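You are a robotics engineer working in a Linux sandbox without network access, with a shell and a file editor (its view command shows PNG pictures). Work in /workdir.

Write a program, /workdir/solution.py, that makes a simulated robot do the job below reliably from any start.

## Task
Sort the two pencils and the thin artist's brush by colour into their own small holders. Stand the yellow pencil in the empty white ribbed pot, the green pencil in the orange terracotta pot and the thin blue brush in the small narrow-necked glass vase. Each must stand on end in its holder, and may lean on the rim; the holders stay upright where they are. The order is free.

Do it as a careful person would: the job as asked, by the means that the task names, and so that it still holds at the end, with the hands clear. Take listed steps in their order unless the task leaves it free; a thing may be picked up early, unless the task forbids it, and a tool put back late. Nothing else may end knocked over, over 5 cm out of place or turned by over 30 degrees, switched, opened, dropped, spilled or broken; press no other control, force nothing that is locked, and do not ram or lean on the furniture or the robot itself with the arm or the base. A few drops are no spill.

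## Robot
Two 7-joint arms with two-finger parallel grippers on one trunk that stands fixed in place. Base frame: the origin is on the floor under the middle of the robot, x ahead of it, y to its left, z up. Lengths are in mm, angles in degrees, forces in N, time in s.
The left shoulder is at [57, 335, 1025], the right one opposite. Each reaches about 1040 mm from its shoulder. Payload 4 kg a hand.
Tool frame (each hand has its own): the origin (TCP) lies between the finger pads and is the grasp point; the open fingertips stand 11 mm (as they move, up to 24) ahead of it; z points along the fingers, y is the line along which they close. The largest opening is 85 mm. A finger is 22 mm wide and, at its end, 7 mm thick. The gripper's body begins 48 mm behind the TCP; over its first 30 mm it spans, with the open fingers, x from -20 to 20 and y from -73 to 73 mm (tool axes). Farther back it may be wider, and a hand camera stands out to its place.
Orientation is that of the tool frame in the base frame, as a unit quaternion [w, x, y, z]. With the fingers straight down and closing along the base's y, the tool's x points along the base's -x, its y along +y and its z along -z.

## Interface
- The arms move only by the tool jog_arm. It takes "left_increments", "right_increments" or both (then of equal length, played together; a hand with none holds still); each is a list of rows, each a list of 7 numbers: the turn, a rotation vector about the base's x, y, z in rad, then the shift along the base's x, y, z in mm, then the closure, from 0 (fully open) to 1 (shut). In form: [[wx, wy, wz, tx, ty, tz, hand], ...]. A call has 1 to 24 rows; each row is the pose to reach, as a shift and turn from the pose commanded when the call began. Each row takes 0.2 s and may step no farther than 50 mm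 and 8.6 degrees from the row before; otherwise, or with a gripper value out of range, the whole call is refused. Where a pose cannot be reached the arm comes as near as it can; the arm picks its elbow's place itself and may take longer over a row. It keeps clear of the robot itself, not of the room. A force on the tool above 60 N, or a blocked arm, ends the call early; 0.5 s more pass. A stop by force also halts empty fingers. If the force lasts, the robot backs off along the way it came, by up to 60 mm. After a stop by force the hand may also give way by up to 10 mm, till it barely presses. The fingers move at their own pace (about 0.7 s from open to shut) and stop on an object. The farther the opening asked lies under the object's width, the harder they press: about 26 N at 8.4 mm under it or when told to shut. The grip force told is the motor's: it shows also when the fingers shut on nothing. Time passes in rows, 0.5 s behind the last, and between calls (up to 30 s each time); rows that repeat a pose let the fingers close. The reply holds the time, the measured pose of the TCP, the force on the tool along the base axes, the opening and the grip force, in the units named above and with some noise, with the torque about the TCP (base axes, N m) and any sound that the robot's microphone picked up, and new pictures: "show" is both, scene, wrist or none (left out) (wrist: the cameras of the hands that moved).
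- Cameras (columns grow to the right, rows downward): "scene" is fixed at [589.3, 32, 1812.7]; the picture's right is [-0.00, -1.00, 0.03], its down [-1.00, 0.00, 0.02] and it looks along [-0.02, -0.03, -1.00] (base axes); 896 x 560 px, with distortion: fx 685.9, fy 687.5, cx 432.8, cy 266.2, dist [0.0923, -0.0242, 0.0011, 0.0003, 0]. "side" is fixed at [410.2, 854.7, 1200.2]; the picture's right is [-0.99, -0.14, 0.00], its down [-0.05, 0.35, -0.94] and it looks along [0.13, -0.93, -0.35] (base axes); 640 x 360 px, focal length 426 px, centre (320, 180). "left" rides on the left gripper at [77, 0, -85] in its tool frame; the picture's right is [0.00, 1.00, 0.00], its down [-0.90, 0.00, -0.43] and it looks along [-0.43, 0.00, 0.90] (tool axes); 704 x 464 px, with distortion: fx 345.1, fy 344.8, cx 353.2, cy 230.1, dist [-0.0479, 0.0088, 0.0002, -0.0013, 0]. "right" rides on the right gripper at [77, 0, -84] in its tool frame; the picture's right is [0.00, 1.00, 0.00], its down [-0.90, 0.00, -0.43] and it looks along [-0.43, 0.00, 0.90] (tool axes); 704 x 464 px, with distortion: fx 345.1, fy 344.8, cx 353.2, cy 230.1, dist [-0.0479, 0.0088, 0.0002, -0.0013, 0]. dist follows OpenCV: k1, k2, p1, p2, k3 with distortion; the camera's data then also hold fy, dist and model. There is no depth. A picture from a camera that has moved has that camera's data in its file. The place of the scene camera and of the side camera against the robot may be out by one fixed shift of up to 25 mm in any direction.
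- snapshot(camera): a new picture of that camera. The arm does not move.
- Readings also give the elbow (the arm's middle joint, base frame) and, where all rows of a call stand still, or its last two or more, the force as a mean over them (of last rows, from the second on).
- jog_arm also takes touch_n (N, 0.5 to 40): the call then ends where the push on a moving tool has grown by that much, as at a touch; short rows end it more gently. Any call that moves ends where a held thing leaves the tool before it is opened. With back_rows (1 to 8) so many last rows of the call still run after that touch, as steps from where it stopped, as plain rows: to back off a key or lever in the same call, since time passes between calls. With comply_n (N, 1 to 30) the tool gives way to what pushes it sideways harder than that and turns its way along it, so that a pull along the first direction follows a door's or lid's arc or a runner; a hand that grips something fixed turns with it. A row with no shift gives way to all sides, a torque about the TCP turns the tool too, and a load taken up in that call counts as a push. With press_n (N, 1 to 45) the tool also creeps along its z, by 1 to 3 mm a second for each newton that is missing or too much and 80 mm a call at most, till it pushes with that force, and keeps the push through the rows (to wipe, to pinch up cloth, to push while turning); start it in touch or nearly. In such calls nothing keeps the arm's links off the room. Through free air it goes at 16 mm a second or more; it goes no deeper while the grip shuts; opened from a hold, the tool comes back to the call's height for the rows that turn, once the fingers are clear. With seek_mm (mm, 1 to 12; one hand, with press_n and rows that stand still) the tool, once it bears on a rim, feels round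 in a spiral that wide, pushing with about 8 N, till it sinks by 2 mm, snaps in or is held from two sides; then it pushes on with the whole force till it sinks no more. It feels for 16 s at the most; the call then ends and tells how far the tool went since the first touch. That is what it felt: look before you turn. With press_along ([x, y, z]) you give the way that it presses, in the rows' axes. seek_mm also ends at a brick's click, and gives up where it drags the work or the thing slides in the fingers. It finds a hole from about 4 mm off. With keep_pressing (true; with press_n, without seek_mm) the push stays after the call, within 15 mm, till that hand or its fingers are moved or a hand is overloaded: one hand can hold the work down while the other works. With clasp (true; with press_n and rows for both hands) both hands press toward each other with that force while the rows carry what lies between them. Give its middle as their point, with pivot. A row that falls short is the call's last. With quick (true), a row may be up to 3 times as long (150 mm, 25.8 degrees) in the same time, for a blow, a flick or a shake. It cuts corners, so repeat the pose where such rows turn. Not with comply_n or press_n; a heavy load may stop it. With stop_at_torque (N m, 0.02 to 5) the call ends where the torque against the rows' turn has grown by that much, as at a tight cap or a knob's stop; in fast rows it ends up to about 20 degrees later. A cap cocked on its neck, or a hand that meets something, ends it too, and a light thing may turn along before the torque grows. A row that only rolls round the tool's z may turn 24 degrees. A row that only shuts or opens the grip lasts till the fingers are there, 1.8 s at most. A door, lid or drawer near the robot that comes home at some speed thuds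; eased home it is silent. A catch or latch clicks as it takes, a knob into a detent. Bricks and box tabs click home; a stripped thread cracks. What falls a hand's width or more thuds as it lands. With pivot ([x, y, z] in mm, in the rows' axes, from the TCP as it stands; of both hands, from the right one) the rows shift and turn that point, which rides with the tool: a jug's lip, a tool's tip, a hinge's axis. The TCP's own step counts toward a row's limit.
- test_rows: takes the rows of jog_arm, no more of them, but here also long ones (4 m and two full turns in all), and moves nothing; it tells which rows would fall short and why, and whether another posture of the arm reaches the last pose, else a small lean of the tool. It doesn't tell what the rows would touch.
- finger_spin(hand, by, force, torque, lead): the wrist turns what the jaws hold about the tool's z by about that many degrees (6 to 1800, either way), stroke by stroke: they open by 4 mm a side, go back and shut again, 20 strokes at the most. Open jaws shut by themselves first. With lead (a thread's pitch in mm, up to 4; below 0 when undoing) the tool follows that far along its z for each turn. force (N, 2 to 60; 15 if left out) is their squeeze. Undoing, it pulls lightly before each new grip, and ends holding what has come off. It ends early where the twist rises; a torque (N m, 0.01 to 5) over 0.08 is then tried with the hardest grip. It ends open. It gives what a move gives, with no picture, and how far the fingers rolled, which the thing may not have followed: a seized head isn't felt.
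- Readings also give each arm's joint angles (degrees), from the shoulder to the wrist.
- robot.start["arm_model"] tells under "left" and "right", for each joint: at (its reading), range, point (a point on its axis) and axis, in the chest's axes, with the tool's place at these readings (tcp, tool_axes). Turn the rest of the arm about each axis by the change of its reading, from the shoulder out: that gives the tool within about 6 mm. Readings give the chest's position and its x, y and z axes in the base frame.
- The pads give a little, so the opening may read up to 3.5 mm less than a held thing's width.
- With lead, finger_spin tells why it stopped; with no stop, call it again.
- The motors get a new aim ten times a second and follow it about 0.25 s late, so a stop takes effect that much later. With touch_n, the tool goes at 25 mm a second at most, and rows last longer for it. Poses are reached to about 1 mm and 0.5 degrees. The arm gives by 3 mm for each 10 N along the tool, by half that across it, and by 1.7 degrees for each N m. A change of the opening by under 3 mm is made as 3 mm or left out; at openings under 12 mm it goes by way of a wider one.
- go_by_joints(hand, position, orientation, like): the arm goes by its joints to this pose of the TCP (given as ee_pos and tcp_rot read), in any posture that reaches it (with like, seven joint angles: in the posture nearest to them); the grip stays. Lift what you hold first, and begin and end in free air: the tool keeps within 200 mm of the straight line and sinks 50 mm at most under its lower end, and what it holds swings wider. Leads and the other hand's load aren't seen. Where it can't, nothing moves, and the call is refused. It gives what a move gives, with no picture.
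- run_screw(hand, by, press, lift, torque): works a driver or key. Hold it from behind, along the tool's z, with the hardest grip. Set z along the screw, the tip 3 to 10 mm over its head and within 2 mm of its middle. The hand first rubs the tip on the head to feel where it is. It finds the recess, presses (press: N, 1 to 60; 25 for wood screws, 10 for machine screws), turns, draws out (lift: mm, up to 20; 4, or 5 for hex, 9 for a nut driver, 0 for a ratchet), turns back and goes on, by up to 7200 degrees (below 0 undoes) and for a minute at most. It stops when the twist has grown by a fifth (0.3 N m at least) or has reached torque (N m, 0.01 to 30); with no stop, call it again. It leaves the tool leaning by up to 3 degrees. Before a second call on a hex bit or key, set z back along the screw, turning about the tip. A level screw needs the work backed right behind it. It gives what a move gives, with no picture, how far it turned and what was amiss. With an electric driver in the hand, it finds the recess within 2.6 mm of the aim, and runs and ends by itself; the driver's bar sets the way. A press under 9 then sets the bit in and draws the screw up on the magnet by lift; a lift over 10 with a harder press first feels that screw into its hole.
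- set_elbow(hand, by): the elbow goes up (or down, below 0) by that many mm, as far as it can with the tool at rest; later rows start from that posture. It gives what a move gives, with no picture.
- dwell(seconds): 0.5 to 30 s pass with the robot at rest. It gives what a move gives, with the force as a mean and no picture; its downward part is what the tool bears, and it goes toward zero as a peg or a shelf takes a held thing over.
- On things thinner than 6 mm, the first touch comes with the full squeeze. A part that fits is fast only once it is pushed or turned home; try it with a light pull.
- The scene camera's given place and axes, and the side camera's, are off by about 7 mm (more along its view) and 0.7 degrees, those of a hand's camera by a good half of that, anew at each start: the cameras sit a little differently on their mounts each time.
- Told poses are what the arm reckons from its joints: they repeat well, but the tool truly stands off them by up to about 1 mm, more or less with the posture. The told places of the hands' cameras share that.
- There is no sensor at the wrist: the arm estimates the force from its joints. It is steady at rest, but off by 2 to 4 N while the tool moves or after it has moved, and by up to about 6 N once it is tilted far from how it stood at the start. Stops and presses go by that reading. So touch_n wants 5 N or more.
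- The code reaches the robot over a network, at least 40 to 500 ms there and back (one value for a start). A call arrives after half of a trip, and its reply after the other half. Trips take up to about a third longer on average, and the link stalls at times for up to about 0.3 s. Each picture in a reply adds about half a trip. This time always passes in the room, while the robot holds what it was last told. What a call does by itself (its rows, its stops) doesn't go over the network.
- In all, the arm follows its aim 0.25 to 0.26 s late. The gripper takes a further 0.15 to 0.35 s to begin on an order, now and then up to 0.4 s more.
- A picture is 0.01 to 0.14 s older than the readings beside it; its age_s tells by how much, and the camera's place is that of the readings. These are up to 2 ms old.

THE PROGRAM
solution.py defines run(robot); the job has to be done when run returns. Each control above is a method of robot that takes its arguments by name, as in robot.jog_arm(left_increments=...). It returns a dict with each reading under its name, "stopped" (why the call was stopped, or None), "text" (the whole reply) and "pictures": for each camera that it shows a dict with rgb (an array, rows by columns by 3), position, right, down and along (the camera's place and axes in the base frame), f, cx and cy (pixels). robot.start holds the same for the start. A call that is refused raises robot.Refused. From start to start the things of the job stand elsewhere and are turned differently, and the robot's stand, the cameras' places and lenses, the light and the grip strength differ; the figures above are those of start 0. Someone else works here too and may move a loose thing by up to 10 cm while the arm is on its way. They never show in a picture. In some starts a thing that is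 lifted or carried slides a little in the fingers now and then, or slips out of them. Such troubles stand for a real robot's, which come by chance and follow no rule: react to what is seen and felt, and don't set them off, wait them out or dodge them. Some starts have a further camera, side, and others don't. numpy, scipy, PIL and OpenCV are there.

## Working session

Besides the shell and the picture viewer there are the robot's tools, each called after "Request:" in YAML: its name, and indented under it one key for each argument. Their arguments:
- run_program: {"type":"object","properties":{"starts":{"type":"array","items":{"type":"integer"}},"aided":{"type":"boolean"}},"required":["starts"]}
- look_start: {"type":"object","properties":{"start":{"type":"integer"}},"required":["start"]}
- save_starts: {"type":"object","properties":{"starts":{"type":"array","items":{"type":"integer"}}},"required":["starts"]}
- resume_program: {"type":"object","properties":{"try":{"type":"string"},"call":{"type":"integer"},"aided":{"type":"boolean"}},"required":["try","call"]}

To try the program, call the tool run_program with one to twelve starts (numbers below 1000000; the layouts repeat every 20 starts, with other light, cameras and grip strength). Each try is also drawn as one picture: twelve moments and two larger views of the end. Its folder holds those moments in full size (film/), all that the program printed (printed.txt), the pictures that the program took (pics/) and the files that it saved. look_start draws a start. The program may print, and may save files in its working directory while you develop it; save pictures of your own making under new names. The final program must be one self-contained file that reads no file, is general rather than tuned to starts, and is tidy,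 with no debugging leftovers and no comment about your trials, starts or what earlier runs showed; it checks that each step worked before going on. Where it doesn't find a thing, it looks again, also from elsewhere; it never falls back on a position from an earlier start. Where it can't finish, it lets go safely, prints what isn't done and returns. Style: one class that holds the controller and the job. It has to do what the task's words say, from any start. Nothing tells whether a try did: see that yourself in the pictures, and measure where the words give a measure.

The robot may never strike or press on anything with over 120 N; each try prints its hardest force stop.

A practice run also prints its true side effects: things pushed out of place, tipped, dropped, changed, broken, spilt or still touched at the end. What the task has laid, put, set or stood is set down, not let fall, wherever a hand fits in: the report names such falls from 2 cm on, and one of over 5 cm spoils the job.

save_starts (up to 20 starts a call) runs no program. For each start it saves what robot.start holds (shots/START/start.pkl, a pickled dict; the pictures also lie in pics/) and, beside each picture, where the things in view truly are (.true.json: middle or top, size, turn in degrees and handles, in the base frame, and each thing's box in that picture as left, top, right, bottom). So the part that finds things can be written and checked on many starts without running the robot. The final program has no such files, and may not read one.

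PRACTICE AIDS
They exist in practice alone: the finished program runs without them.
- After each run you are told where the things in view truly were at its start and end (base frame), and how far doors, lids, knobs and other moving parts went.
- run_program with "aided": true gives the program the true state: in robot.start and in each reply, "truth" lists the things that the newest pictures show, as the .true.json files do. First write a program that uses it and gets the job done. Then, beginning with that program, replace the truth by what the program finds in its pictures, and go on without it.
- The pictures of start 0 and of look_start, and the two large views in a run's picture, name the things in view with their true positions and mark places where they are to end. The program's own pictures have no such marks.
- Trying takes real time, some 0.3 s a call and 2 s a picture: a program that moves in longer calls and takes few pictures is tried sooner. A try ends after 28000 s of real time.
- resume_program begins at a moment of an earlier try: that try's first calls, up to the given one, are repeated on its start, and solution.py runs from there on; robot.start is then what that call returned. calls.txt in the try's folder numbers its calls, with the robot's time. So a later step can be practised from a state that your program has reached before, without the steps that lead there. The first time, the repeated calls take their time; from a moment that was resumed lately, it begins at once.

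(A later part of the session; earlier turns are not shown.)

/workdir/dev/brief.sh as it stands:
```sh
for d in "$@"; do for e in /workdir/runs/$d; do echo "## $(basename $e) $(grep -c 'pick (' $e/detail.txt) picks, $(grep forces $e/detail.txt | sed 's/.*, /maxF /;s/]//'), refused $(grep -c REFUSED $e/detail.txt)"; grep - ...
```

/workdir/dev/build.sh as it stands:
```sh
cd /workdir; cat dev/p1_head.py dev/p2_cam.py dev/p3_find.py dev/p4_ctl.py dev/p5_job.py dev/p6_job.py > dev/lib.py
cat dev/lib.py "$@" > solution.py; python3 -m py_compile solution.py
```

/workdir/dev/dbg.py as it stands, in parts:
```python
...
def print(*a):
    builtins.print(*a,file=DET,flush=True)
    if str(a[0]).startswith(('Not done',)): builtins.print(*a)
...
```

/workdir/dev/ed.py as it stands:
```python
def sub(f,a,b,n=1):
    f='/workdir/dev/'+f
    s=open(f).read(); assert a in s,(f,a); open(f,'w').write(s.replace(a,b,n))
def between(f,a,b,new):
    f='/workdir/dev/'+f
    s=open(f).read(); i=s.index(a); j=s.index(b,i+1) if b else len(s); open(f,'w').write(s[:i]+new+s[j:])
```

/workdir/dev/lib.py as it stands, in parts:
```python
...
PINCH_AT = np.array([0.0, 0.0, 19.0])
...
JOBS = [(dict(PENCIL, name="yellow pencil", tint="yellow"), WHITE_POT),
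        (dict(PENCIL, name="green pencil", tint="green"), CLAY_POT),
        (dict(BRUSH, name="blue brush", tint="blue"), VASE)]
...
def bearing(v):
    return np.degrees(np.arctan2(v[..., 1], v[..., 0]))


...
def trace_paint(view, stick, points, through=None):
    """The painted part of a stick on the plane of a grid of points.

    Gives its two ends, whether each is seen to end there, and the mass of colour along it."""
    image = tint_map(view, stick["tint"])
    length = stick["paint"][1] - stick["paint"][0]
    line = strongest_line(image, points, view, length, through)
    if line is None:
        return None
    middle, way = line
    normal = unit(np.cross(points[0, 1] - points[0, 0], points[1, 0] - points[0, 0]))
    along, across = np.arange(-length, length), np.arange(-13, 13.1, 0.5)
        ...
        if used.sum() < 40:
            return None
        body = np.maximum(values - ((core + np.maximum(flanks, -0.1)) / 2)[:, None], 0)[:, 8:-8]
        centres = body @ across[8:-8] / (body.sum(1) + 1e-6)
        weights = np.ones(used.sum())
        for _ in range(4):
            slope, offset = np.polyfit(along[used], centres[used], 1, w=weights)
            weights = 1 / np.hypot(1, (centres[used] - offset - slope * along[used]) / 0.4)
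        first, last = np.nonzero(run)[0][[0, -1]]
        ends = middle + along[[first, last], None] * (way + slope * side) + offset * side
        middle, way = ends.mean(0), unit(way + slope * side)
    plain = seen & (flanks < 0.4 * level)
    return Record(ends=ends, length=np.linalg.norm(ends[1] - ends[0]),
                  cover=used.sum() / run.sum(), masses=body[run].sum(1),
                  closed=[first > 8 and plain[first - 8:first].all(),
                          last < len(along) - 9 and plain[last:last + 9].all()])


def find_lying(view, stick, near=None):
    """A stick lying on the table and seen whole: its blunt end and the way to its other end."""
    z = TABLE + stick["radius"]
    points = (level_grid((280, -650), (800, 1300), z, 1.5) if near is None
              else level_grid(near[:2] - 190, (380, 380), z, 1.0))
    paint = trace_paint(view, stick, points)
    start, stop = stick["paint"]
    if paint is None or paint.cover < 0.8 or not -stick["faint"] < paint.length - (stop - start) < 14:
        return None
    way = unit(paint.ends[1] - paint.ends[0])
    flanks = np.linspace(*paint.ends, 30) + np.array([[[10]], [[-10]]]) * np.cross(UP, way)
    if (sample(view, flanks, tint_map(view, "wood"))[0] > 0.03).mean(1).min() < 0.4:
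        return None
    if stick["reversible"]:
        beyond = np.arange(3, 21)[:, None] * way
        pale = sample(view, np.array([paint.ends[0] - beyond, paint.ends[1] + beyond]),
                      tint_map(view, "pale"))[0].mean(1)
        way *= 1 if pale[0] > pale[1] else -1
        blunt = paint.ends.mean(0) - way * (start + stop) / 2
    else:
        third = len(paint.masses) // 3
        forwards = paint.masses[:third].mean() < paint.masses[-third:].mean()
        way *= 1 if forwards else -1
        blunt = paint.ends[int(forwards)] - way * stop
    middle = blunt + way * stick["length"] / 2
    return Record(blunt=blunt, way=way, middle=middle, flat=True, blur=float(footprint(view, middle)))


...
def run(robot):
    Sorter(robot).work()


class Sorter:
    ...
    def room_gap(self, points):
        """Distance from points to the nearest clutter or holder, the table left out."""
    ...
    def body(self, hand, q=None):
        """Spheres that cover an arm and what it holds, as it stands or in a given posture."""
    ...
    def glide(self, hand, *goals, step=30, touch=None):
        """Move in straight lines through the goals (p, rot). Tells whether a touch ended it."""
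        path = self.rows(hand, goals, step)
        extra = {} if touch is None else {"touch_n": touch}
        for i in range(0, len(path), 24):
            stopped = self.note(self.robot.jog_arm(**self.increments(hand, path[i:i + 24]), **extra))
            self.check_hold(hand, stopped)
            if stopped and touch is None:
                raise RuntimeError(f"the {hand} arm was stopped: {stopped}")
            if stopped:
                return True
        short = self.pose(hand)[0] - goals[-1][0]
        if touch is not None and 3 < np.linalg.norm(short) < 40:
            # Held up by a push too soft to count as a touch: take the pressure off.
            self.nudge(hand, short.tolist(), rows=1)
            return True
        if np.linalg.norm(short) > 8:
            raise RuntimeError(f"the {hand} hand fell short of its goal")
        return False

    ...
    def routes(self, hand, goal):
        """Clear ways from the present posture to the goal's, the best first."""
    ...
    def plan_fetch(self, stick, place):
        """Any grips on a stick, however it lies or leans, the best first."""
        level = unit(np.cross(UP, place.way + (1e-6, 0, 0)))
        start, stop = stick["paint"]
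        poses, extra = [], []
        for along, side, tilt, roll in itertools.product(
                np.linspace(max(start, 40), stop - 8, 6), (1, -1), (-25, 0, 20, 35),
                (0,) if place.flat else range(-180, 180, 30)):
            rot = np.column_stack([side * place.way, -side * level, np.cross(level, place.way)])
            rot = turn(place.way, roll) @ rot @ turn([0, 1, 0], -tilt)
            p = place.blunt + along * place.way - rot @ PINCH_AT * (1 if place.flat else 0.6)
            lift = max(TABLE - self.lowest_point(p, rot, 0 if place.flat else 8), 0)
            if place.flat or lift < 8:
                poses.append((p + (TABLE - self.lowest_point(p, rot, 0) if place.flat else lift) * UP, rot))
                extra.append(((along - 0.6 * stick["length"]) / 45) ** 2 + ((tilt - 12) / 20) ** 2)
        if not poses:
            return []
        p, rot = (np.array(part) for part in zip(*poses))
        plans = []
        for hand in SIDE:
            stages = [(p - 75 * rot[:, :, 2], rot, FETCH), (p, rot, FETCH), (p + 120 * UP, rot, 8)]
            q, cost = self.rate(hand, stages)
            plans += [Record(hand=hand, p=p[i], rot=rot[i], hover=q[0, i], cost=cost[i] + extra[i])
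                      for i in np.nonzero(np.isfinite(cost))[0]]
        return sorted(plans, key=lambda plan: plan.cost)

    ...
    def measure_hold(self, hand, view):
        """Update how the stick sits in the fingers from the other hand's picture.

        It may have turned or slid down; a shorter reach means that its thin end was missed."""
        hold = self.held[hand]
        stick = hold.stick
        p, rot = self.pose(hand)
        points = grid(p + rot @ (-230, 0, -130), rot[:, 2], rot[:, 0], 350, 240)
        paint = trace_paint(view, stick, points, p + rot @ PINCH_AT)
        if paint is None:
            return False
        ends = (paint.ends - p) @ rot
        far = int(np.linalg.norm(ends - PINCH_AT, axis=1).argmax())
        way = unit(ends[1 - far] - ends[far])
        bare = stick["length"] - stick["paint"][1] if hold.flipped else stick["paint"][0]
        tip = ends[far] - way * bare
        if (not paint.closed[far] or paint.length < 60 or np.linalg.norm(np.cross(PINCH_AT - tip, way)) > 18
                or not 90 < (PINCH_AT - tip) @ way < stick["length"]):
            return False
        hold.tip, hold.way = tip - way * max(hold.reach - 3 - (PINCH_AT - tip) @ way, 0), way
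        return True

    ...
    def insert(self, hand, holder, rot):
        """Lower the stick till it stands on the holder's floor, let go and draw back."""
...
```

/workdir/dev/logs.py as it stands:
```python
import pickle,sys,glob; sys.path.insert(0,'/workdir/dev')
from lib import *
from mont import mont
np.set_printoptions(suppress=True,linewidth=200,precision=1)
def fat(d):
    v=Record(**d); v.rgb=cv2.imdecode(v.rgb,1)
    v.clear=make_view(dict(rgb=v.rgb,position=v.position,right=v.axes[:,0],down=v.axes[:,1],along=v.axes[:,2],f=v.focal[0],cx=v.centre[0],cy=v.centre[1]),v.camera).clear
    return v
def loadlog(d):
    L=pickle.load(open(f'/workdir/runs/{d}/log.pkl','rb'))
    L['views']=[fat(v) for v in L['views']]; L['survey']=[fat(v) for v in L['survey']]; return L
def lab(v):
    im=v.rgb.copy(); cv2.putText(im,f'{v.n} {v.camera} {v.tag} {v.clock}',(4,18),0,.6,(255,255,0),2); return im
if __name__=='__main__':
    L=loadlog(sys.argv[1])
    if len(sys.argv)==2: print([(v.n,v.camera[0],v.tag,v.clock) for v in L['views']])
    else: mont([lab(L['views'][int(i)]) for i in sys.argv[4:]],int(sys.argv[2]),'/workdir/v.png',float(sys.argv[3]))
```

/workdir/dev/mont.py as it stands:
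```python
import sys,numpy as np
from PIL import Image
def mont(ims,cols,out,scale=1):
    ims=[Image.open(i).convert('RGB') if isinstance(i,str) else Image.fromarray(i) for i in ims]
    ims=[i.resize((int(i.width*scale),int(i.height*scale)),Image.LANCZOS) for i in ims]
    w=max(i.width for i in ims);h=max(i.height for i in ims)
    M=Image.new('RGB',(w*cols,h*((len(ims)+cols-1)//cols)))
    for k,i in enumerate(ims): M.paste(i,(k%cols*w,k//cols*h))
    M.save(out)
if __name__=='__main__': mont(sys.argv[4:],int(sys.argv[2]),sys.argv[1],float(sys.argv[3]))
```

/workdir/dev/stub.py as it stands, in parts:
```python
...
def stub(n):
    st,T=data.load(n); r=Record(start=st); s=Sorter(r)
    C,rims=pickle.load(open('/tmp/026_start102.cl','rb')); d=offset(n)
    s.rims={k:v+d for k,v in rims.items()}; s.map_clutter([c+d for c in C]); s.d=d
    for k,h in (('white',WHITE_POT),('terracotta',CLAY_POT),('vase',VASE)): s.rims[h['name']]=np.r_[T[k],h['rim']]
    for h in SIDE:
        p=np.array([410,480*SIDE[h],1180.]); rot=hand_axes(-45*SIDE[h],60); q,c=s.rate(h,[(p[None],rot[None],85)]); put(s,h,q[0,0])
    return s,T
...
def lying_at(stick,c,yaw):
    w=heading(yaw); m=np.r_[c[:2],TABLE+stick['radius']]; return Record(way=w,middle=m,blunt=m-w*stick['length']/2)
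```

```bash
cd /workdir/dev && python3 - <<'E'
from ed import *
between('p6_job.py','        if (not paint.closed[far]','        return True','''        reach, aside = (PINCH_AT - tip) @ way, np.linalg.norm(np.cross(PINCH_AT - tip, way))
        if paint.length < 70 or aside > 18 or reach > stick["length"]:
            return False
        hold.tip, hold.way = tip - way * max(hold.reach - 3 - reach, 0), way
''')
sub('p6_job.py','a shorter reach means that its thin end was missed.','a shorter reach means that its end can\'t be made out.')
between('p3_find.py','    plain = seen & (flanks','\n\ndef find_lying','''    return Record(ends=ends, length=np.linalg.norm(ends[1] - ends[0]), cover=used.sum() / run.sum(),
                  masses=body[run].sum(1))
''')
sub('p3_find.py','''        first, last = np.nonzero(run)[0][[0, -1]]
        ends = middle + along[[first, last], None] * (way + slope * side) + offset * side
''','''        ends = middle + along[run][[0, -1], None] * (way + slope * side) + offset * side
''')
sub('p3_find.py','Gives its two ends, whether each is seen to end there, and the mass of colour along it.','Gives its two ends, the share between them that shows paint, and the mass of colour along it.')
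sub('p5_job.py','''        start, stop = stick["paint"]
        poses, extra = [], []
        for along, side, tilt, roll in itertools.product(
                np.linspace(max(start, 40), stop - 8, 6), (1, -1), (-25, 0, 20, 35),
''','''        poses, extra = [], []
        for along, side, tilt, roll in itertools.product(
                np.linspace(30, stick["length"] - 30, 9), (1, -1), (-25, 0, 20, 35, 50),
''')
E
sh build.sh dev/dbg.py dev/trace.py; python3 lint.py lib.py; cat > /tmp/t.py <<'E'
import sys; sys.path.insert(0,'/workdir/dev')
from stub import *
s,T=stub(9); st=JOBS[2][0]
s.standing['g']=(np.array([805,125,766.]),np.array([839,113,938.]))
ly=lying_at(st,np.array([845.7,112.6]),38); ly.flat=True
P=s.plan_fetch(st,ly); print(len(P),[(p.hand,p.p,p.rot[:,2].round(2),round(p.cost,1),len(s.routes(p.hand,p.hover))) for p in P[:4]])
rng=np.random.default_rng(0); ok=0;n=0;bad=[]
while n<40:
    st=JOBS[rng.choice([0,2])][0]; c=np.array([rng.uniform(450,950),rng.uniform(-350,330)]); ly=lying_at(st,c,rng.uniform(0,360)); ly.flat=True
    if s.room_gap(ly.blunt+np.linspace(0,st['length'],12)[:,None]*ly.way).min()<=0: continue
    n+=1; P=s.plan_fetch(st,ly)
    if any(s.routes(p.hand,p.hover) for p in P[:6]): ok+=1
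    else: bad.append((c.round().tolist(),round(bearing(ly.way)),len(P)))
print(ok,n,bad)
E
python3 /tmp/t.py
```

```text
unused def __init__
0 []
33 40 [([693.0, 255.0], -24, 0), ([861.0, -24.0], 84, 0), ([851.0, 278.0], 96, 0), ([816.0, 68.0], 10, 0), ([743.0, 27.0], -69, 0), ([747.0, 227.0], 52, 0), ([906.0, 171.0], -30, 0)]
```

Request:
run_program:
  starts: [129,111,113,114,115,117,149,142]
  aided: false

```text
start 129: the program ran to its end; ended at 413 s after 173 calls; force stops 0; side effects: none; picture: runs/028_start129/film.png
truly, at the start (base frame, mm): pencil middle [575.0, 160.0, 764.0], turned 116.0 degrees; ribbed pot middle [965.0, -18.0, 807.0], turned 8.0 degrees; pencil middle [547.0, -18.0, 764.0], turned -180.0 degrees; spare pot top [778.0, 137.0, 767.0], turned -111.0 degrees; art brush middle [541.0, -200.0, 765.0], turned 110.0 degrees; bud vase top [688.0, -15.0, 772.0], turned 74.0 degrees; small moss ball middle [695.0, 335.0, 850.0], turned -90.0 degrees; moss crumb middle [664.0, 253.0, 763.0], turned -22.0 degrees; moss crumb middle [682.0, 203.0, 764.0], turned -59.0 degrees; bud vase middle [688.0, -15.0, 835.0], turned 74.0 degrees; moss crumb middle [690.0, 265.0, 764.0], turned 2.0 degrees; grey pot middle [695.0, 335.0, 791.0], turned -90.0 degrees; moss crumb middle [720.0, 244.0, 764.0], turned -75.0 degrees; terracotta pot middle [778.0, 137.0, 809.0], turned -111.0 degrees
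truly, at the end (base frame, mm): pencil middle [971.0, -63.0, 852.0], turned -80.0 degrees; ribbed pot middle [965.0, -18.0, 807.0], turned 8.0 degrees; pencil middle [822.0, 119.0, 852.0], turned -22.0 degrees; spare pot top [778.0, 137.0, 767.0], turned -111.0 degrees; art brush middle [687.0, -16.0, 885.0], turned 24.0 degrees; bud vase top [688.0, -15.0, 772.0], turned 74.0 degrees; hand vacuum power button middle [716.0, 533.0, 912.0], slid to -0.0 (shut 0.0, open 2.0)
truly, parts that move: hand vacuum power button slides from 0 (shut) to 2 (open) mm: -0 at the start, -0 to -0 on the way, -0 at the end; specimen scale tare button slides from 0 (shut) to 2 (open) mm: -0 at the start, -0 to -0 on the way, -0 at the end; ink pad lid turns from 0 (shut) to 172 (open) degrees: 172 at the start, 172 to 172 on the way, 172 at the end; fossils drawer slides from 0 (shut) to 150 (open) mm: 0 at the start, 0 to 0 on the way, 0 at the end; shells drawer slides from 0 (shut) to 150 (open) mm: 0 at the start, 0 to 0 on the way, 0 at the end; labels drawer slides from 0 (shut) to 150 (open) mm: 0 at the start, 0 to 0 on the way, 0 at the end; keys drawer slides from 0 (shut) to 150 (open) mm: 0 at the start, 0 to 0 on the way, 0 at the end

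start 111: the program ran to its end; ended at 667 s after 286 calls; force stops 0; side effects: none; picture: runs/028_start111/film.png
truly, at the start (base frame, mm): pencil middle [547.0, 199.0, 764.0], turned 169.0 degrees; ribbed pot middle [785.0, 151.0, 807.0], turned 81.0 degrees; pencil middle [506.0, 33.0, 764.0], turned 119.0 degrees; spare pot top [723.0, -18.0, 767.0], turned -178.0 degrees; art brush middle [547.0, -118.0, 765.0], turned -7.0 degrees; bud vase top [484.0, -275.0, 772.0], turned 152.0 degrees; bud vase middle [484.0, -275.0, 835.0], turned 152.0 degrees
truly, at the end (base frame, mm): pencil middle [810.0, 190.0, 852.0], turned 71.0 degrees; ribbed pot middle [785.0, 151.0, 807.0], turned 81.0 degrees; pencil middle [771.0, -21.0, 852.0], turned 5.0 degrees; spare pot top [723.0, -18.0, 767.0], turned -178.0 degrees; art brush middle [484.0, -277.0, 885.0], turned 89.0 degrees; bud vase top [484.0, -275.0, 772.0], turned 152.0 degrees; hand vacuum power button middle [716.0, 533.0, 912.0], slid to -0.0 (shut 0.0, open 2.0); bud vase middle [484.0, -275.0, 835.0], turned 152.0 degrees
truly, parts that move: hand vacuum power button slides from 0 (shut) to 2 (open) mm: -0 at the start, -0 to -0 on the way, -0 at the end; specimen scale tare button slides from 0 (shut) to 2 (open) mm: -0 at the start, -0 to -0 on the way, -0 at the end; ink pad lid turns from 0 (shut) to 172 (open) degrees: 172 at the start, 172 to 172 on the way, 172 at the end; fossils drawer slides from 0 (shut) to 150 (open) mm: 0 at the start, 0 to 0 on the way, 0 at the end; shells drawer slides from 0 (shut) to 150 (open) mm: 0 at the start, 0 to 0 on the way, 0 at the end; labels drawer slides from 0 (shut) to 150 (open) mm: 0 at the start, 0 to 0 on the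 way, 0 at the end

start 113: the program ran to its end; ended at 351 s after 162 calls; force stops 0; side effects: none; picture: runs/028_start113/film.png
truly, at the start (base frame, mm): pencil middle [539.0, 146.0, 764.0], turned -109.0 degrees; ribbed pot middle [819.0, 111.0, 807.0], turned -172.0 degrees; pencil middle [469.0, -33.0, 764.0], turned -177.0 degrees; spare pot top [665.0, 70.0, 767.0], turned -84.0 degrees; art brush middle [563.0, -106.0, 765.0], turned 167.0 degrees; bud vase top [580.0, -342.0, 772.0], turned -175.0 degrees; bud vase middle [580.0, -342.0, 835.0], turned -175.0 degrees
truly, at the end (base frame, mm): pencil middle [859.0, 90.0, 851.0], turned -18.0 degrees; ribbed pot middle [819.0, 111.0, 807.0], turned -172.0 degrees; pencil middle [708.0, 50.0, 852.0], turned -22.0 degrees; spare pot top [665.0, 70.0, 767.0], turned -84.0 degrees; art brush middle [579.0, -342.0, 885.0], turned -53.0 degrees; bud vase top [580.0, -342.0, 772.0], turned -175.0 degrees; hand vacuum power button middle [716.0, 533.0, 912.0], slid to -0.0 (shut 0.0, open 2.0); bud vase middle [580.0, -342.0, 835.0], turned -175.0 degrees
truly, parts that move: hand vacuum power button slides from 0 (shut) to 2 (open) mm: -0 at the start, -0 to -0 on the way, -0 at the end; specimen scale tare button slides from 0 (shut) to 2 (open) mm: -0 at the start, -0 to -0 on the way, -0 at the end; ink pad lid turns from 0 (shut) to 172 (open) degrees: 172 at the start, 172 to 172 on the way, 172 at the end

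start 114: the program ran to its end; ended at 290 s after 132 calls; force stops 0; side effects: none; picture: runs/028_start114/film.png
truly, at the start (base frame, mm): pencil middle [563.0, 99.0, 764.0], turned 115.0 degrees; ribbed pot middle [790.0, 61.0, 807.0], turned -17.0 degrees; pencil middle [463.0, -5.0, 764.0], turned 62.0 degrees; spare pot top [948.0, -33.0, 767.0], turned -88.0 degrees; art brush middle [608.0, -130.0, 765.0], turned 83.0 degrees; bud vase top [503.0, -208.0, 772.0], turned 68.0 degrees; bud vase middle [503.0, -208.0, 835.0], turned 68.0 degrees
truly, at the end (base frame, mm): pencil middle [830.0, 41.0, 851.0], turned -19.0 degrees; ribbed pot middle [790.0, 61.0, 807.0], turned -17.0 degrees; pencil middle [988.0, -60.0, 852.0], turned -28.0 degrees; spare pot top [948.0, -33.0, 767.0], turned -87.0 degrees; art brush middle [504.0, -209.0, 885.0], turned 78.0 degrees; bud vase top [503.0, -208.0, 772.0], turned 68.0 degrees; hand vacuum power button middle [766.0, 483.0, 912.0], slid to -0.0 (shut 0.0, open 2.0)
truly, parts that move: hand vacuum power button slides from 0 (shut) to 2 (open) mm: -0 at the start, -0 to -0 on the way, -0 at the end; ink pad lid turns from 0 (shut) to 172 (open) degrees: 172 at the start, 172 to 172 on the way, 172 at the end; fossils drawer slides from 0 (shut) to 150 (open) mm: 0 at the start, 0 to 0 on the way, 0 at the end; labels drawer slides from 0 (shut) to 150 (open) mm: 0 at the start, 0 to 0 on the way, 0 at the end; shells drawer slides from 0 (shut) to 150 (open) mm: 0 at the start, 0 to 0 on the way, 0 at the end; desk lamp switch slides from 0 (shut) to 2 (open) mm: -0 at the start, -0 to -0 on the way, -0 at the end; specimen scale tare button slides from 0 (shut) to 2 (open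) mm: -0 at the start, -0 to -0 on the way, -0 at the end

start 115: the program ran to its end; ended at 335 s after 139 calls; force stops 0; side effects: none; picture: runs/028_start115/film.png
truly, at the start (base frame, mm): pencil middle [513.0, 162.0, 764.0], turned 12.0 degrees; ribbed pot middle [845.0, 75.0, 807.0], turned 17.0 degrees; pencil middle [493.0, 20.0, 764.0], turned 152.0 degrees; spare pot top [789.0, -75.0, 767.0], turned 93.0 degrees; art brush middle [655.0, -128.0, 765.0], turned -121.0 degrees; bud vase top [656.0, -394.0, 772.0], turned 79.0 degrees; small moss ball middle [745.0, 285.0, 850.0], turned -90.0 degrees
truly, at the end (base frame, mm): pencil middle [883.0, 98.0, 851.0], turned 34.0 degrees; ribbed pot middle [845.0, 75.0, 807.0], turned 17.0 degrees; pencil middle [822.0, -41.0, 851.0], turned 54.0 degrees; spare pot top [789.0, -75.0, 767.0], turned 93.0 degrees; art brush middle [656.0, -395.0, 885.0], turned 9.0 degrees; bud vase top [656.0, -394.0, 772.0], turned 79.0 degrees; hand vacuum power button middle [766.0, 483.0, 912.0], slid to -0.0 (shut 0.0, open 2.0)
truly, parts that move: hand vacuum power button slides from 0 (shut) to 2 (open) mm: -0 at the start, -0 to -0 on the way, -0 at the end; ink pad lid turns from 0 (shut) to 172 (open) degrees: 172 at the start, 172 to 172 on the way, 172 at the end; left table drawer slides from 0 (shut) to 290 (open) mm: 0 at the start, 0 to 0 on the way, 0 at the end; specimen scale tare button slides from 0 (shut) to 2 (open) mm: -0 at the start, -0 to -0 on the way, -0 at the end

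start 117: the program ran to its end; ended at 334 s after 135 calls; force stops 0; side effects: none; picture: runs/028_start117/film.png
truly, at the start (base frame, mm): pencil middle [393.0, 116.0, 764.0], turned -5.0 degrees; ribbed pot middle [709.0, 50.0, 807.0], turned 90.0 degrees; pencil middle [450.0, -3.0, 764.0], turned 155.0 degrees; spare pot top [847.0, -38.0, 767.0], turned -94.0 degrees; art brush middle [492.0, -216.0, 765.0], turned -95.0 degrees; bud vase top [428.0, -145.0, 772.0], turned -84.0 degrees; small moss ball middle [645.0, 285.0, 850.0], turned -90.0 degrees; bud vase middle [428.0, -145.0, 835.0], turned -84.0 degrees; moss crumb middle [614.0, 203.0, 763.0], turned -22.0 degrees; moss crumb middle [632.0, 153.0, 764.0], turned -59.0 degrees; grey pot middle [645.0, 285.0, 791.0], turned -90.0 degrees; moss crumb middle [640.0, 215.0, 764.0], turned 2.0 degrees; moss crumb middle [670.0, 194.0, 764.0], turned -75.0 degrees
truly, at the end (base frame, mm): pencil middle [750.0, 31.0, 851.0], turned -19.0 degrees; ribbed pot middle [709.0, 50.0, 807.0], turned 90.0 degrees; pencil middle [862.0, -18.0, 832.0], turned 72.0 degrees; spare pot top [847.0, -38.0, 767.0], turned -94.0 degrees; art brush middle [428.0, -146.0, 885.0], turned 155.0 degrees; bud vase top [428.0, -145.0, 772.0], turned -84.0 degrees; hand vacuum power button middle [666.0, 483.0, 912.0], slid to -0.0 (shut 0.0, open 2.0); hand vacuum middle [660.0, 563.0, 836.0], turned -86.0 degrees; small moss ball middle [645.0, 285.0, 850.0], turned -90.0 degrees
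truly, parts that move: hand vacuum power button slides from 0 (shut) to 2 (open) mm: -0 at the start, -0 to -0 on the way, -0 at the end; ink pad lid turns from 0 (shut) to 172 (open) degrees: 172 at the start, 172 to 172 on the way, 172 at the end; specimen scale tare button slides from 0 (shut) to 2 (open) mm: -0 at the start, -0 to -0 on the way, -0 at the end; fossils drawer slides from 0 (shut) to 150 (open) mm: 0 at the start, 0 to 0 on the way, 0 at the end; shells drawer slides from 0 (shut) to 150 (open) mm: 0 at the start, 0 to 0 on the way, 0 at the end; desk lamp switch slides from 0 (shut) to 2 (open) mm: -0 at the start, -0 to -0 on the way, -0 at the end; labels drawer slides from 0 (shut) to 150 (open) mm: 0 at the start, 0 to 0 on the way, 0 at the end

start 149: the program ran to its end; ended at 374 s after 151 calls; force stops 0; side effects: none; picture: runs/028_start149/film.png
truly, at the start (base frame, mm): pencil middle [575.0, 160.0, 764.0], turned 116.0 degrees; ribbed pot middle [965.0, -18.0, 807.0], turned 8.0 degrees; pencil middle [547.0, -18.0, 764.0], turned -180.0 degrees; spare pot top [778.0, 137.0, 767.0], turned -111.0 degrees; art brush middle [541.0, -200.0, 765.0], turned 110.0 degrees; bud vase top [688.0, -15.0, 772.0], turned 74.0 degrees; bud vase middle [688.0, -15.0, 835.0], turned 74.0 degrees; rubber stamp middle [675.0, -320.0, 799.0], turned -90.0 degrees; small moss ball middle [695.0, 335.0, 850.0], turned -90.0 degrees
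truly, at the end (base frame, mm): pencil middle [982.0, -61.0, 851.0], turned -50.0 degrees; ribbed pot middle [965.0, -18.0, 807.0], turned 8.0 degrees; pencil middle [821.0, 118.0, 852.0], turned -23.0 degrees; spare pot top [778.0, 137.0, 767.0], turned -111.0 degrees; art brush middle [688.0, -15.0, 885.0], turned 24.0 degrees; bud vase top [688.0, -15.0, 772.0], turned 74.0 degrees; hand vacuum power button middle [716.0, 533.0, 912.0], slid to -0.0 (shut 0.0, open 2.0)
truly, parts that move: hand vacuum power button slides from 0 (shut) to 2 (open) mm: -0 at the start, -0 to -0 on the way, -0 at the end; specimen scale tare button slides from 0 (shut) to 2 (open) mm: -0 at the start, -0 to -0 on the way, -0 at the end; ink pad lid turns from 0 (shut) to 172 (open) degrees: 172 at the start, 172 to 172 on the way, 172 at the end; fossils drawer slides from 0 (shut) to 150 (open) mm: 0 at the start, 0 to 0 on the way, 0 at the end; shells drawer slides from 0 (shut) to 150 (open) mm: 0 at the start, 0 to 0 on the way, 0 at the end; labels drawer slides from 0 (shut) to 150 (open) mm: 0 at the start, 0 to 0 on the way, 0 at the end; keys drawer slides from 0 (shut) to 150 (open) mm: 0 at the start, 0 to 0 on the way, 0 at the end

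start 142: the program ran to its end; ended at 284 s after 132 calls; force stops 0; side effects: none; picture: runs/028_start142/film.png
truly, at the start (base frame, mm): pencil middle [641.0, 99.0, 764.0], turned -119.0 degrees; ribbed pot middle [846.0, 71.0, 807.0], turned -91.0 degrees; pencil middle [486.0, -14.0, 764.0], turned 112.0 degrees; spare pot top [680.0, -94.0, 767.0], turned -57.0 degrees; art brush middle [538.0, -224.0, 765.0], turned 95.0 degrees; bud vase top [635.0, -254.0, 772.0], turned 108.0 degrees; bud vase middle [635.0, -254.0, 835.0], turned 108.0 degrees; terracotta pot middle [680.0, -94.0, 809.0], turned -57.0 degrees; small moss ball middle [745.0, 285.0, 850.0], turned -90.0 degrees
truly, at the end (base frame, mm): pencil middle [875.0, 37.0, 851.0], turned -40.0 degrees; ribbed pot middle [846.0, 71.0, 807.0], turned -91.0 degrees; pencil middle [725.0, -77.0, 851.0], turned 27.0 degrees; spare pot top [680.0, -94.0, 767.0], turned -57.0 degrees; art brush middle [634.0, -254.0, 885.0], turned 62.0 degrees; bud vase top [635.0, -254.0, 772.0], turned 108.0 degrees; hand vacuum power button middle [766.0, 483.0, 912.0], slid to -0.0 (shut 0.0, open 2.0)
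truly, parts that move: hand vacuum power button slides from 0 (shut) to 2 (open) mm: -0 at the start, -0 to -0 on the way, -0 at the end; ink pad lid turns from 0 (shut) to 172 (open) degrees: 172 at the start, 172 to 172 on the way, 172 at the end; specimen scale tare button slides from 0 (shut) to 2 (open) mm: -0 at the start, -0 to -0 on the way, -0 at the end
```

```bash
cd /workdir; sh dev/brief.sh '028*'; echo; grep -v "check_rim\|measure_hold\|plan_pick\|lower" runs/028_start111/detail.txt | cut -c1-150 | head -50; echo; grep -v "check_rim\|plan_pick\|confirm" runs/028_start117/detail.txt | sed -n '/green/,/blue/p' | cut -c1-170
```

```text
## 028_start111 3 picks, maxF 5.7, refused 1
      1 Lining up again: the green pencil could not be lined up with the terracotta pot.
      2 Trying again: the green pencil or the terracotta pot is nowhere to be seen.
## 028_start113 3 picks, maxF 5.2, refused 0
      1 Trying again: the green pencil has slipped out of the fingers.
      1 Trying again: the green pencil is not where it was seen.
## 028_start114 3 picks, maxF 5.8, refused 0
## 028_start115 3 picks, maxF 3.8, refused 1
## 028_start117 3 picks, maxF 4.3, refused 0
## 028_start129 3 picks, maxF 6.3, refused 0
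## 028_start142 3 picks, maxF 5.3, refused 0
## 028_start149 3 picks, maxF 5.0, refused 0

survey 72.6 cpu 40 {'white ribbed pot': array([784.8, 148.9, 852. ]), 'terracotta pot': array([723.2, -19.2, 857. ]), 'glass vase': array([ 482.5, -27
 72.6 confirm ('yellow', False)
 120.0 close_views (array([784.8, 148.9, 852. ]), [20, 21])
 120.0 confirm ('yellow', False)
 120.0 confirm ('green', False)
 120.0 confirm ('blue', False)
 137.6 close_views (array([540., 230., 820.]), [22, 23])
 137.6 locate_stick ('yellow', '[545.1 199.2 763.8] 169.5 up -0')
 157.9 pick ('right', 36.6, 'w=7.6 tip [-125.3   69.6] ang 70.0 mid [547.6 198.5 863.2]')
 164.8 carry ('w=7.6 tip [-125.3   69.6] ang 70.0 mid [806.8 188.4 969. ]', [0.44, 0.77, -0.46])
 197.9 confirm ('yellow', (array([809.8, 186.9, 851.5]), 9))
 197.9 confirm ('green', False)
 197.9 confirm ('blue', False)
 197.9 locate_stick ('green', '[505.6  32.4 763.8] 118.5 up -0')
 220.8 pick ('right', 37.3, 'w=7.6 tip [-125.3   69.6] ang 70.0 mid [508.   31.1 863.9]')
 227.8 carry ('w=7.6 tip [-125.3   69.6] ang 70.0 mid [765.7   0.3 973. ]', [0.79, 0.35, -0.51])
Lining up again: the green pencil could not be lined up with the terracotta pot.
   REFUSED right [ 23.   40.7 -22.4  85.5 -80.3 -42.9  70.9] it found no way there; nothing moved
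 253.1 carry ('w=7.6 tip [-124.1   64.5] ang 72.2 mid [766.1 -21.8 976.7]', [0.88, 0.0, -0.47])
 290.4 confirm ('yellow', (array([807.2, 188.5, 851.2]), 10))
 290.4 confirm ('green', False)
 307.6 close_views (array([722.9, -19.9, 857. ]), [49, 50])
 307.6 confirm ('green', False)
 307.6 confirm ('blue', False)
 324.5 close_views (array([757.4, -20.1, 820. ]), [51, 52])
 342.4 close_views (array([540., 230., 820.]), [53, 54])
 361.7 close_views (array([ 540., -230.,  820.]), [55, 56])
 379.7 close_views (array([780., 130., 820.]), [57, 58])
 398.4 close_views (array([ 780., -180.,  820.]), [59, 60])
 429.3 close_views (array([960.,   0., 820.]), [61, 62])
 429.3 locate_stick ('green', None)
Trying again: the green pencil or the terracotta pot is nowhere to be seen.
 429.3 confirm ('yellow', (array([807.1, 188.6, 851.9]), 7))
 429.3 confirm ('green', False)
 447.3 close_views (array([722.9, -19.9, 857. ]), [66, 67])
 447.3 confirm ('green', (array([770.1, -19.9, 851.6]), 10))
 447.3 confirm ('blue', False)
 447.3 locate_stick ('blue', '[ 544.6 -117.5  764.6] -7.9 up 0')
 468.6 pick ('right', 37.2, 'w=7.9 tip [-147.2   76.7] ang 70.0 mid [ 541.6 -119.1  864.2]')
 479.3 carry ('w=7.9 tip [-147.2   76.7] ang 70.0 mid [ 479.7 -271.4 1053.7]', [-0.1, 0.93, -0.34])
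 514.4 confirm ('yellow', (array([809.8, 186.9, 851.5]), 9))
 514.4 confirm ('green', False)
 532.2 close_views (array([722.9, -19.9, 857. ]), [76, 77])
 532.2 confirm ('green', False)
 532.2 confirm ('blue', (array([ 485.2, -269. ,  883. ]), 8))
 549.0 close_views (array([757.4, -20.1, 820. ]), [78, 79])
 566.7 close_views (array([540., 230., 820.]), [80, 81])
 584.7 close_views (array([ 540., -230.,  820.]), [82, 83])
 601.1 close_views (array([780., 130., 820.]), [84, 85])
 617.8 close_views (array([ 780., -180.,  820.]), [86, 87])

 187.3 locate_stick ('green', '[450.   -1.8 763.8] 155.2 up -0')
 206.4 lower (-0.1, [-0.8, -0.9, 3.6])
 213.2 pick ('right', 40.6, 'w=7.6 tip [-125.3   69.6] ang 70.0 mid [490.3  -3.5 864. ]')
 222.8 carry ('w=7.6 tip [-125.3   69.6] ang 70.0 mid [870.4   3.  972.3]', [0.43, 0.75, -0.51])
 226.7 measure_hold (True, 'w=7.6 tip [-124.2   68.8] ang 70.4 mid [870.8   3.3 974.3]', [], 30)
 228.7 measure_hold (True, 'w=7.6 tip [-122.3   68.9] ang 69.9 mid [870.4   1.  959.2]', [], 31)
 232.8 lower (0.0, [0.1, -0.8, 0.4])
 240.1 lower (1.4, [-0.8, 1.1, 1.0])
 256.4 locate_stick ('blue', '[ 492.5 -216.4  764.6] -95.0 up -0')
```

View /workdir/runs/028_start117/film.png

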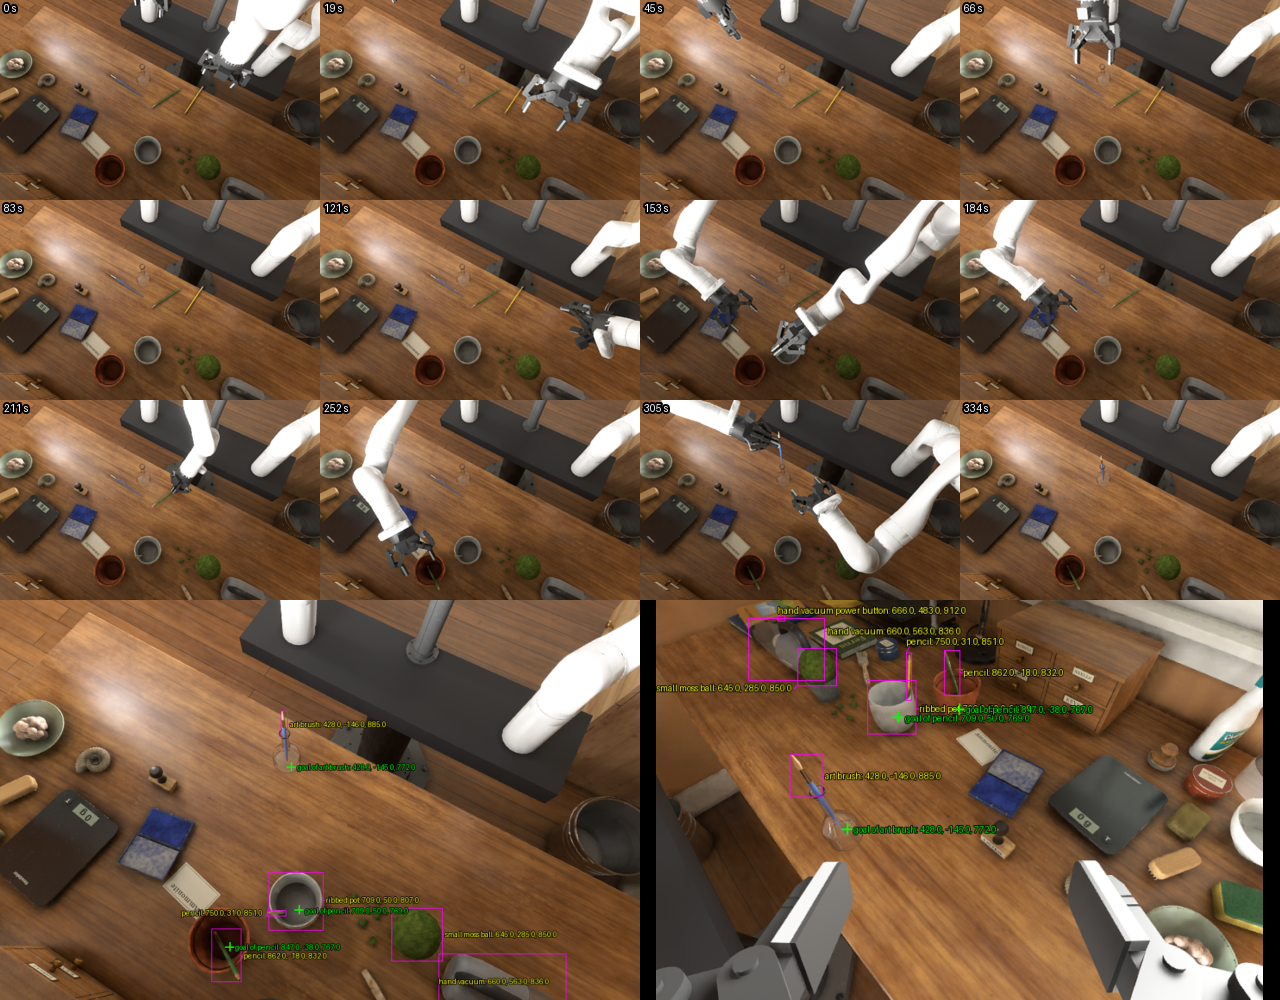

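```bash
cd /workdir; cat dev/crop.py; cat dev/alleval.py; grep -n "measure_hold" runs/028_start111/detail.txt | cut -c1-140; python3 dev/logs.py 028_start111 3 0.66 46 47 48 49 50 66
```

```text
import sys; sys.path.insert(0,'/workdir/dev')
from logs import *
L=loadlog(sys.argv[1]); stick,holder=JOBS[int(sys.argv[2])]; out=[]; out2=[]
for i in sys.argv[3:]:
    v=L['views'][int(i)]; rim=v.rims[holder['name']]; c=project(v,rim+10*UP); r=v.focal[0]*130/np.linalg.norm(rim-v.position)
    M=np.float32([[r/150,0,c[0]-r],[0,r/150,c[1]-r]]); w=lambda im: cv2.warpAffine(im,M,(300,300),flags=cv2.INTER_CUBIC|cv2.WARP_INVERSE_MAP)
    a=w(v.rgb); cv2.putText(a,f'{v.n} {v.camera}',(4,18),0,.6,(255,255,0),2); out.append(a)
    out2.append(np.repeat(np.uint8(np.clip(w(thin_colour(v,stick,rim)),0,1)*255)[...,None],3,2))
cv2.imwrite('/workdir/v.png',np.vstack([np.hstack(out),np.hstack(out2)])[...,::-1])
import sys,glob,os; sys.path.insert(0,'/workdir/dev')
from logs import *
import collections
C=collections.Counter(); E=[]
for pat in sys.argv[1:]:
  for d in sorted(glob.glob('runs/'+pat)):
    if not os.path.exists(d+'/log.pkl'): continue
    L=loadlog(os.path.basename(d)); V=L['views']; out=[]; done=set()
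    for i,v in enumerate(V):
        if v.tag=='overview' and v.camera=='scene':
            views=V[i-2:i+1]; T=[t for w in views for t in (w.truth or []) if t['name'] in('pencil','art brush')]
            for stick,holder in JOBS:
                rim=v.rims.get(holder['name'])
                if rim is None: continue
                near=[t['centre'] for t in T if t['centre'][2]>790 and np.linalg.norm(np.array(t['centre'][:2])-rim[:2])<55]
                key=(stick['tint'],str(near[:1]))
                if key in done: continue
                done.add(key)
                f=find_standing(views,stick,holder,rim); C['stand',stick['tint'],bool(near),bool(f)]+=1
                if bool(f)!=bool(near): out.append((i,stick['tint'],bool(f)))
            B=[t for t in T if t['name']=='art brush' and t['centre'][2]<770]
            if B and str(B[0]['centre']) not in done:
                done.add(str(B[0]['centre'])); t=B[0]; turnk='yaw'
                for w in views:
                    f=find_lying(w,JOBS[2][0])
                    if f is None: C['lying',w.camera,'none']+=1; continue
                    e=f.middle-t['centre']; a=abs(wrap(bearing(f.way)-t[turnk]))
                    ok=np.linalg.norm(e)<12 and a<6; C['lying',w.camera,ok]+=1
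                    if ok: E.append(e@f.way)
                    else: out.append((w.n,'brush',e.round().tolist(),round(a)))
                C['agreed',find_agreed(views,JOBS[2][0]) is not None]+=1
    if out: print(d,out)
for k in sorted(C,key=str): print(k,C[k])
print(np.percentile(E,[0,5,50,95,100]))
14: 168.4 measure_hold (True, 'w=7.6 tip [-126.    67.3] ang 70.6 mid [806.2 187.5 969. ]', [], 26)
16: 170.0 measure_hold (True, 'w=7.6 tip [-125.1   67.4] ang 70.2 mid [806.7 186.9 954.9]', [], 27)
29: 231.9 measure_hold (True, 'w=7.6 tip [-123.9   65.1] ang 72.0 mid [765.6   0.7 976.1]', [], 35)
31: 233.5 measure_hold (True, 'w=7.6 tip [-124.9   62.4] ang 73.4 mid [764.4  -1.9 958.3]', [], 36)
33: 234.9 measure_hold (True, 'w=7.6 tip [-123.2   66.8] ang 70.9 mid [766.9  -0.6 958.7]', [], 37)
35: 236.6 measure_hold (True, 'w=7.6 tip [-123.7   65.5] ang 71.7 mid [764.9  -1.4 958.8]', [], 38)
37: 238.0 measure_hold (True, 'w=7.6 tip [-124.6   63.1] ang 73.0 mid [765.   -1.8 958.3]', [], 39)
39: 239.3 measure_hold (True, 'w=7.6 tip [-124.1   64.5] ang 72.2 mid [766.   -1.2 959.3]', [], 40)
44: 257.1 measure_hold (True, 'w=7.6 tip [-123.2   66.9] ang 70.8 mid [766.6 -21.8 976.6]', [], 43)
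46: 258.9 measure_hold (True, 'w=6.9 tip [-122.8   67.8] ang 70.3 mid [769.7 -20.3 958.4]', [], 44)
74: 484.9 measure_hold (True, 'w=7.9 tip [-143.    79.2] ang 69.0 mid [ 479.6 -269.9 1057.3]', [], 70)
76: 486.6 measure_hold (True, 'w=7.9 tip [-142.9   79.4] ang 68.9 mid [ 483.4 -275.3 1037.3]', [], 71)
```

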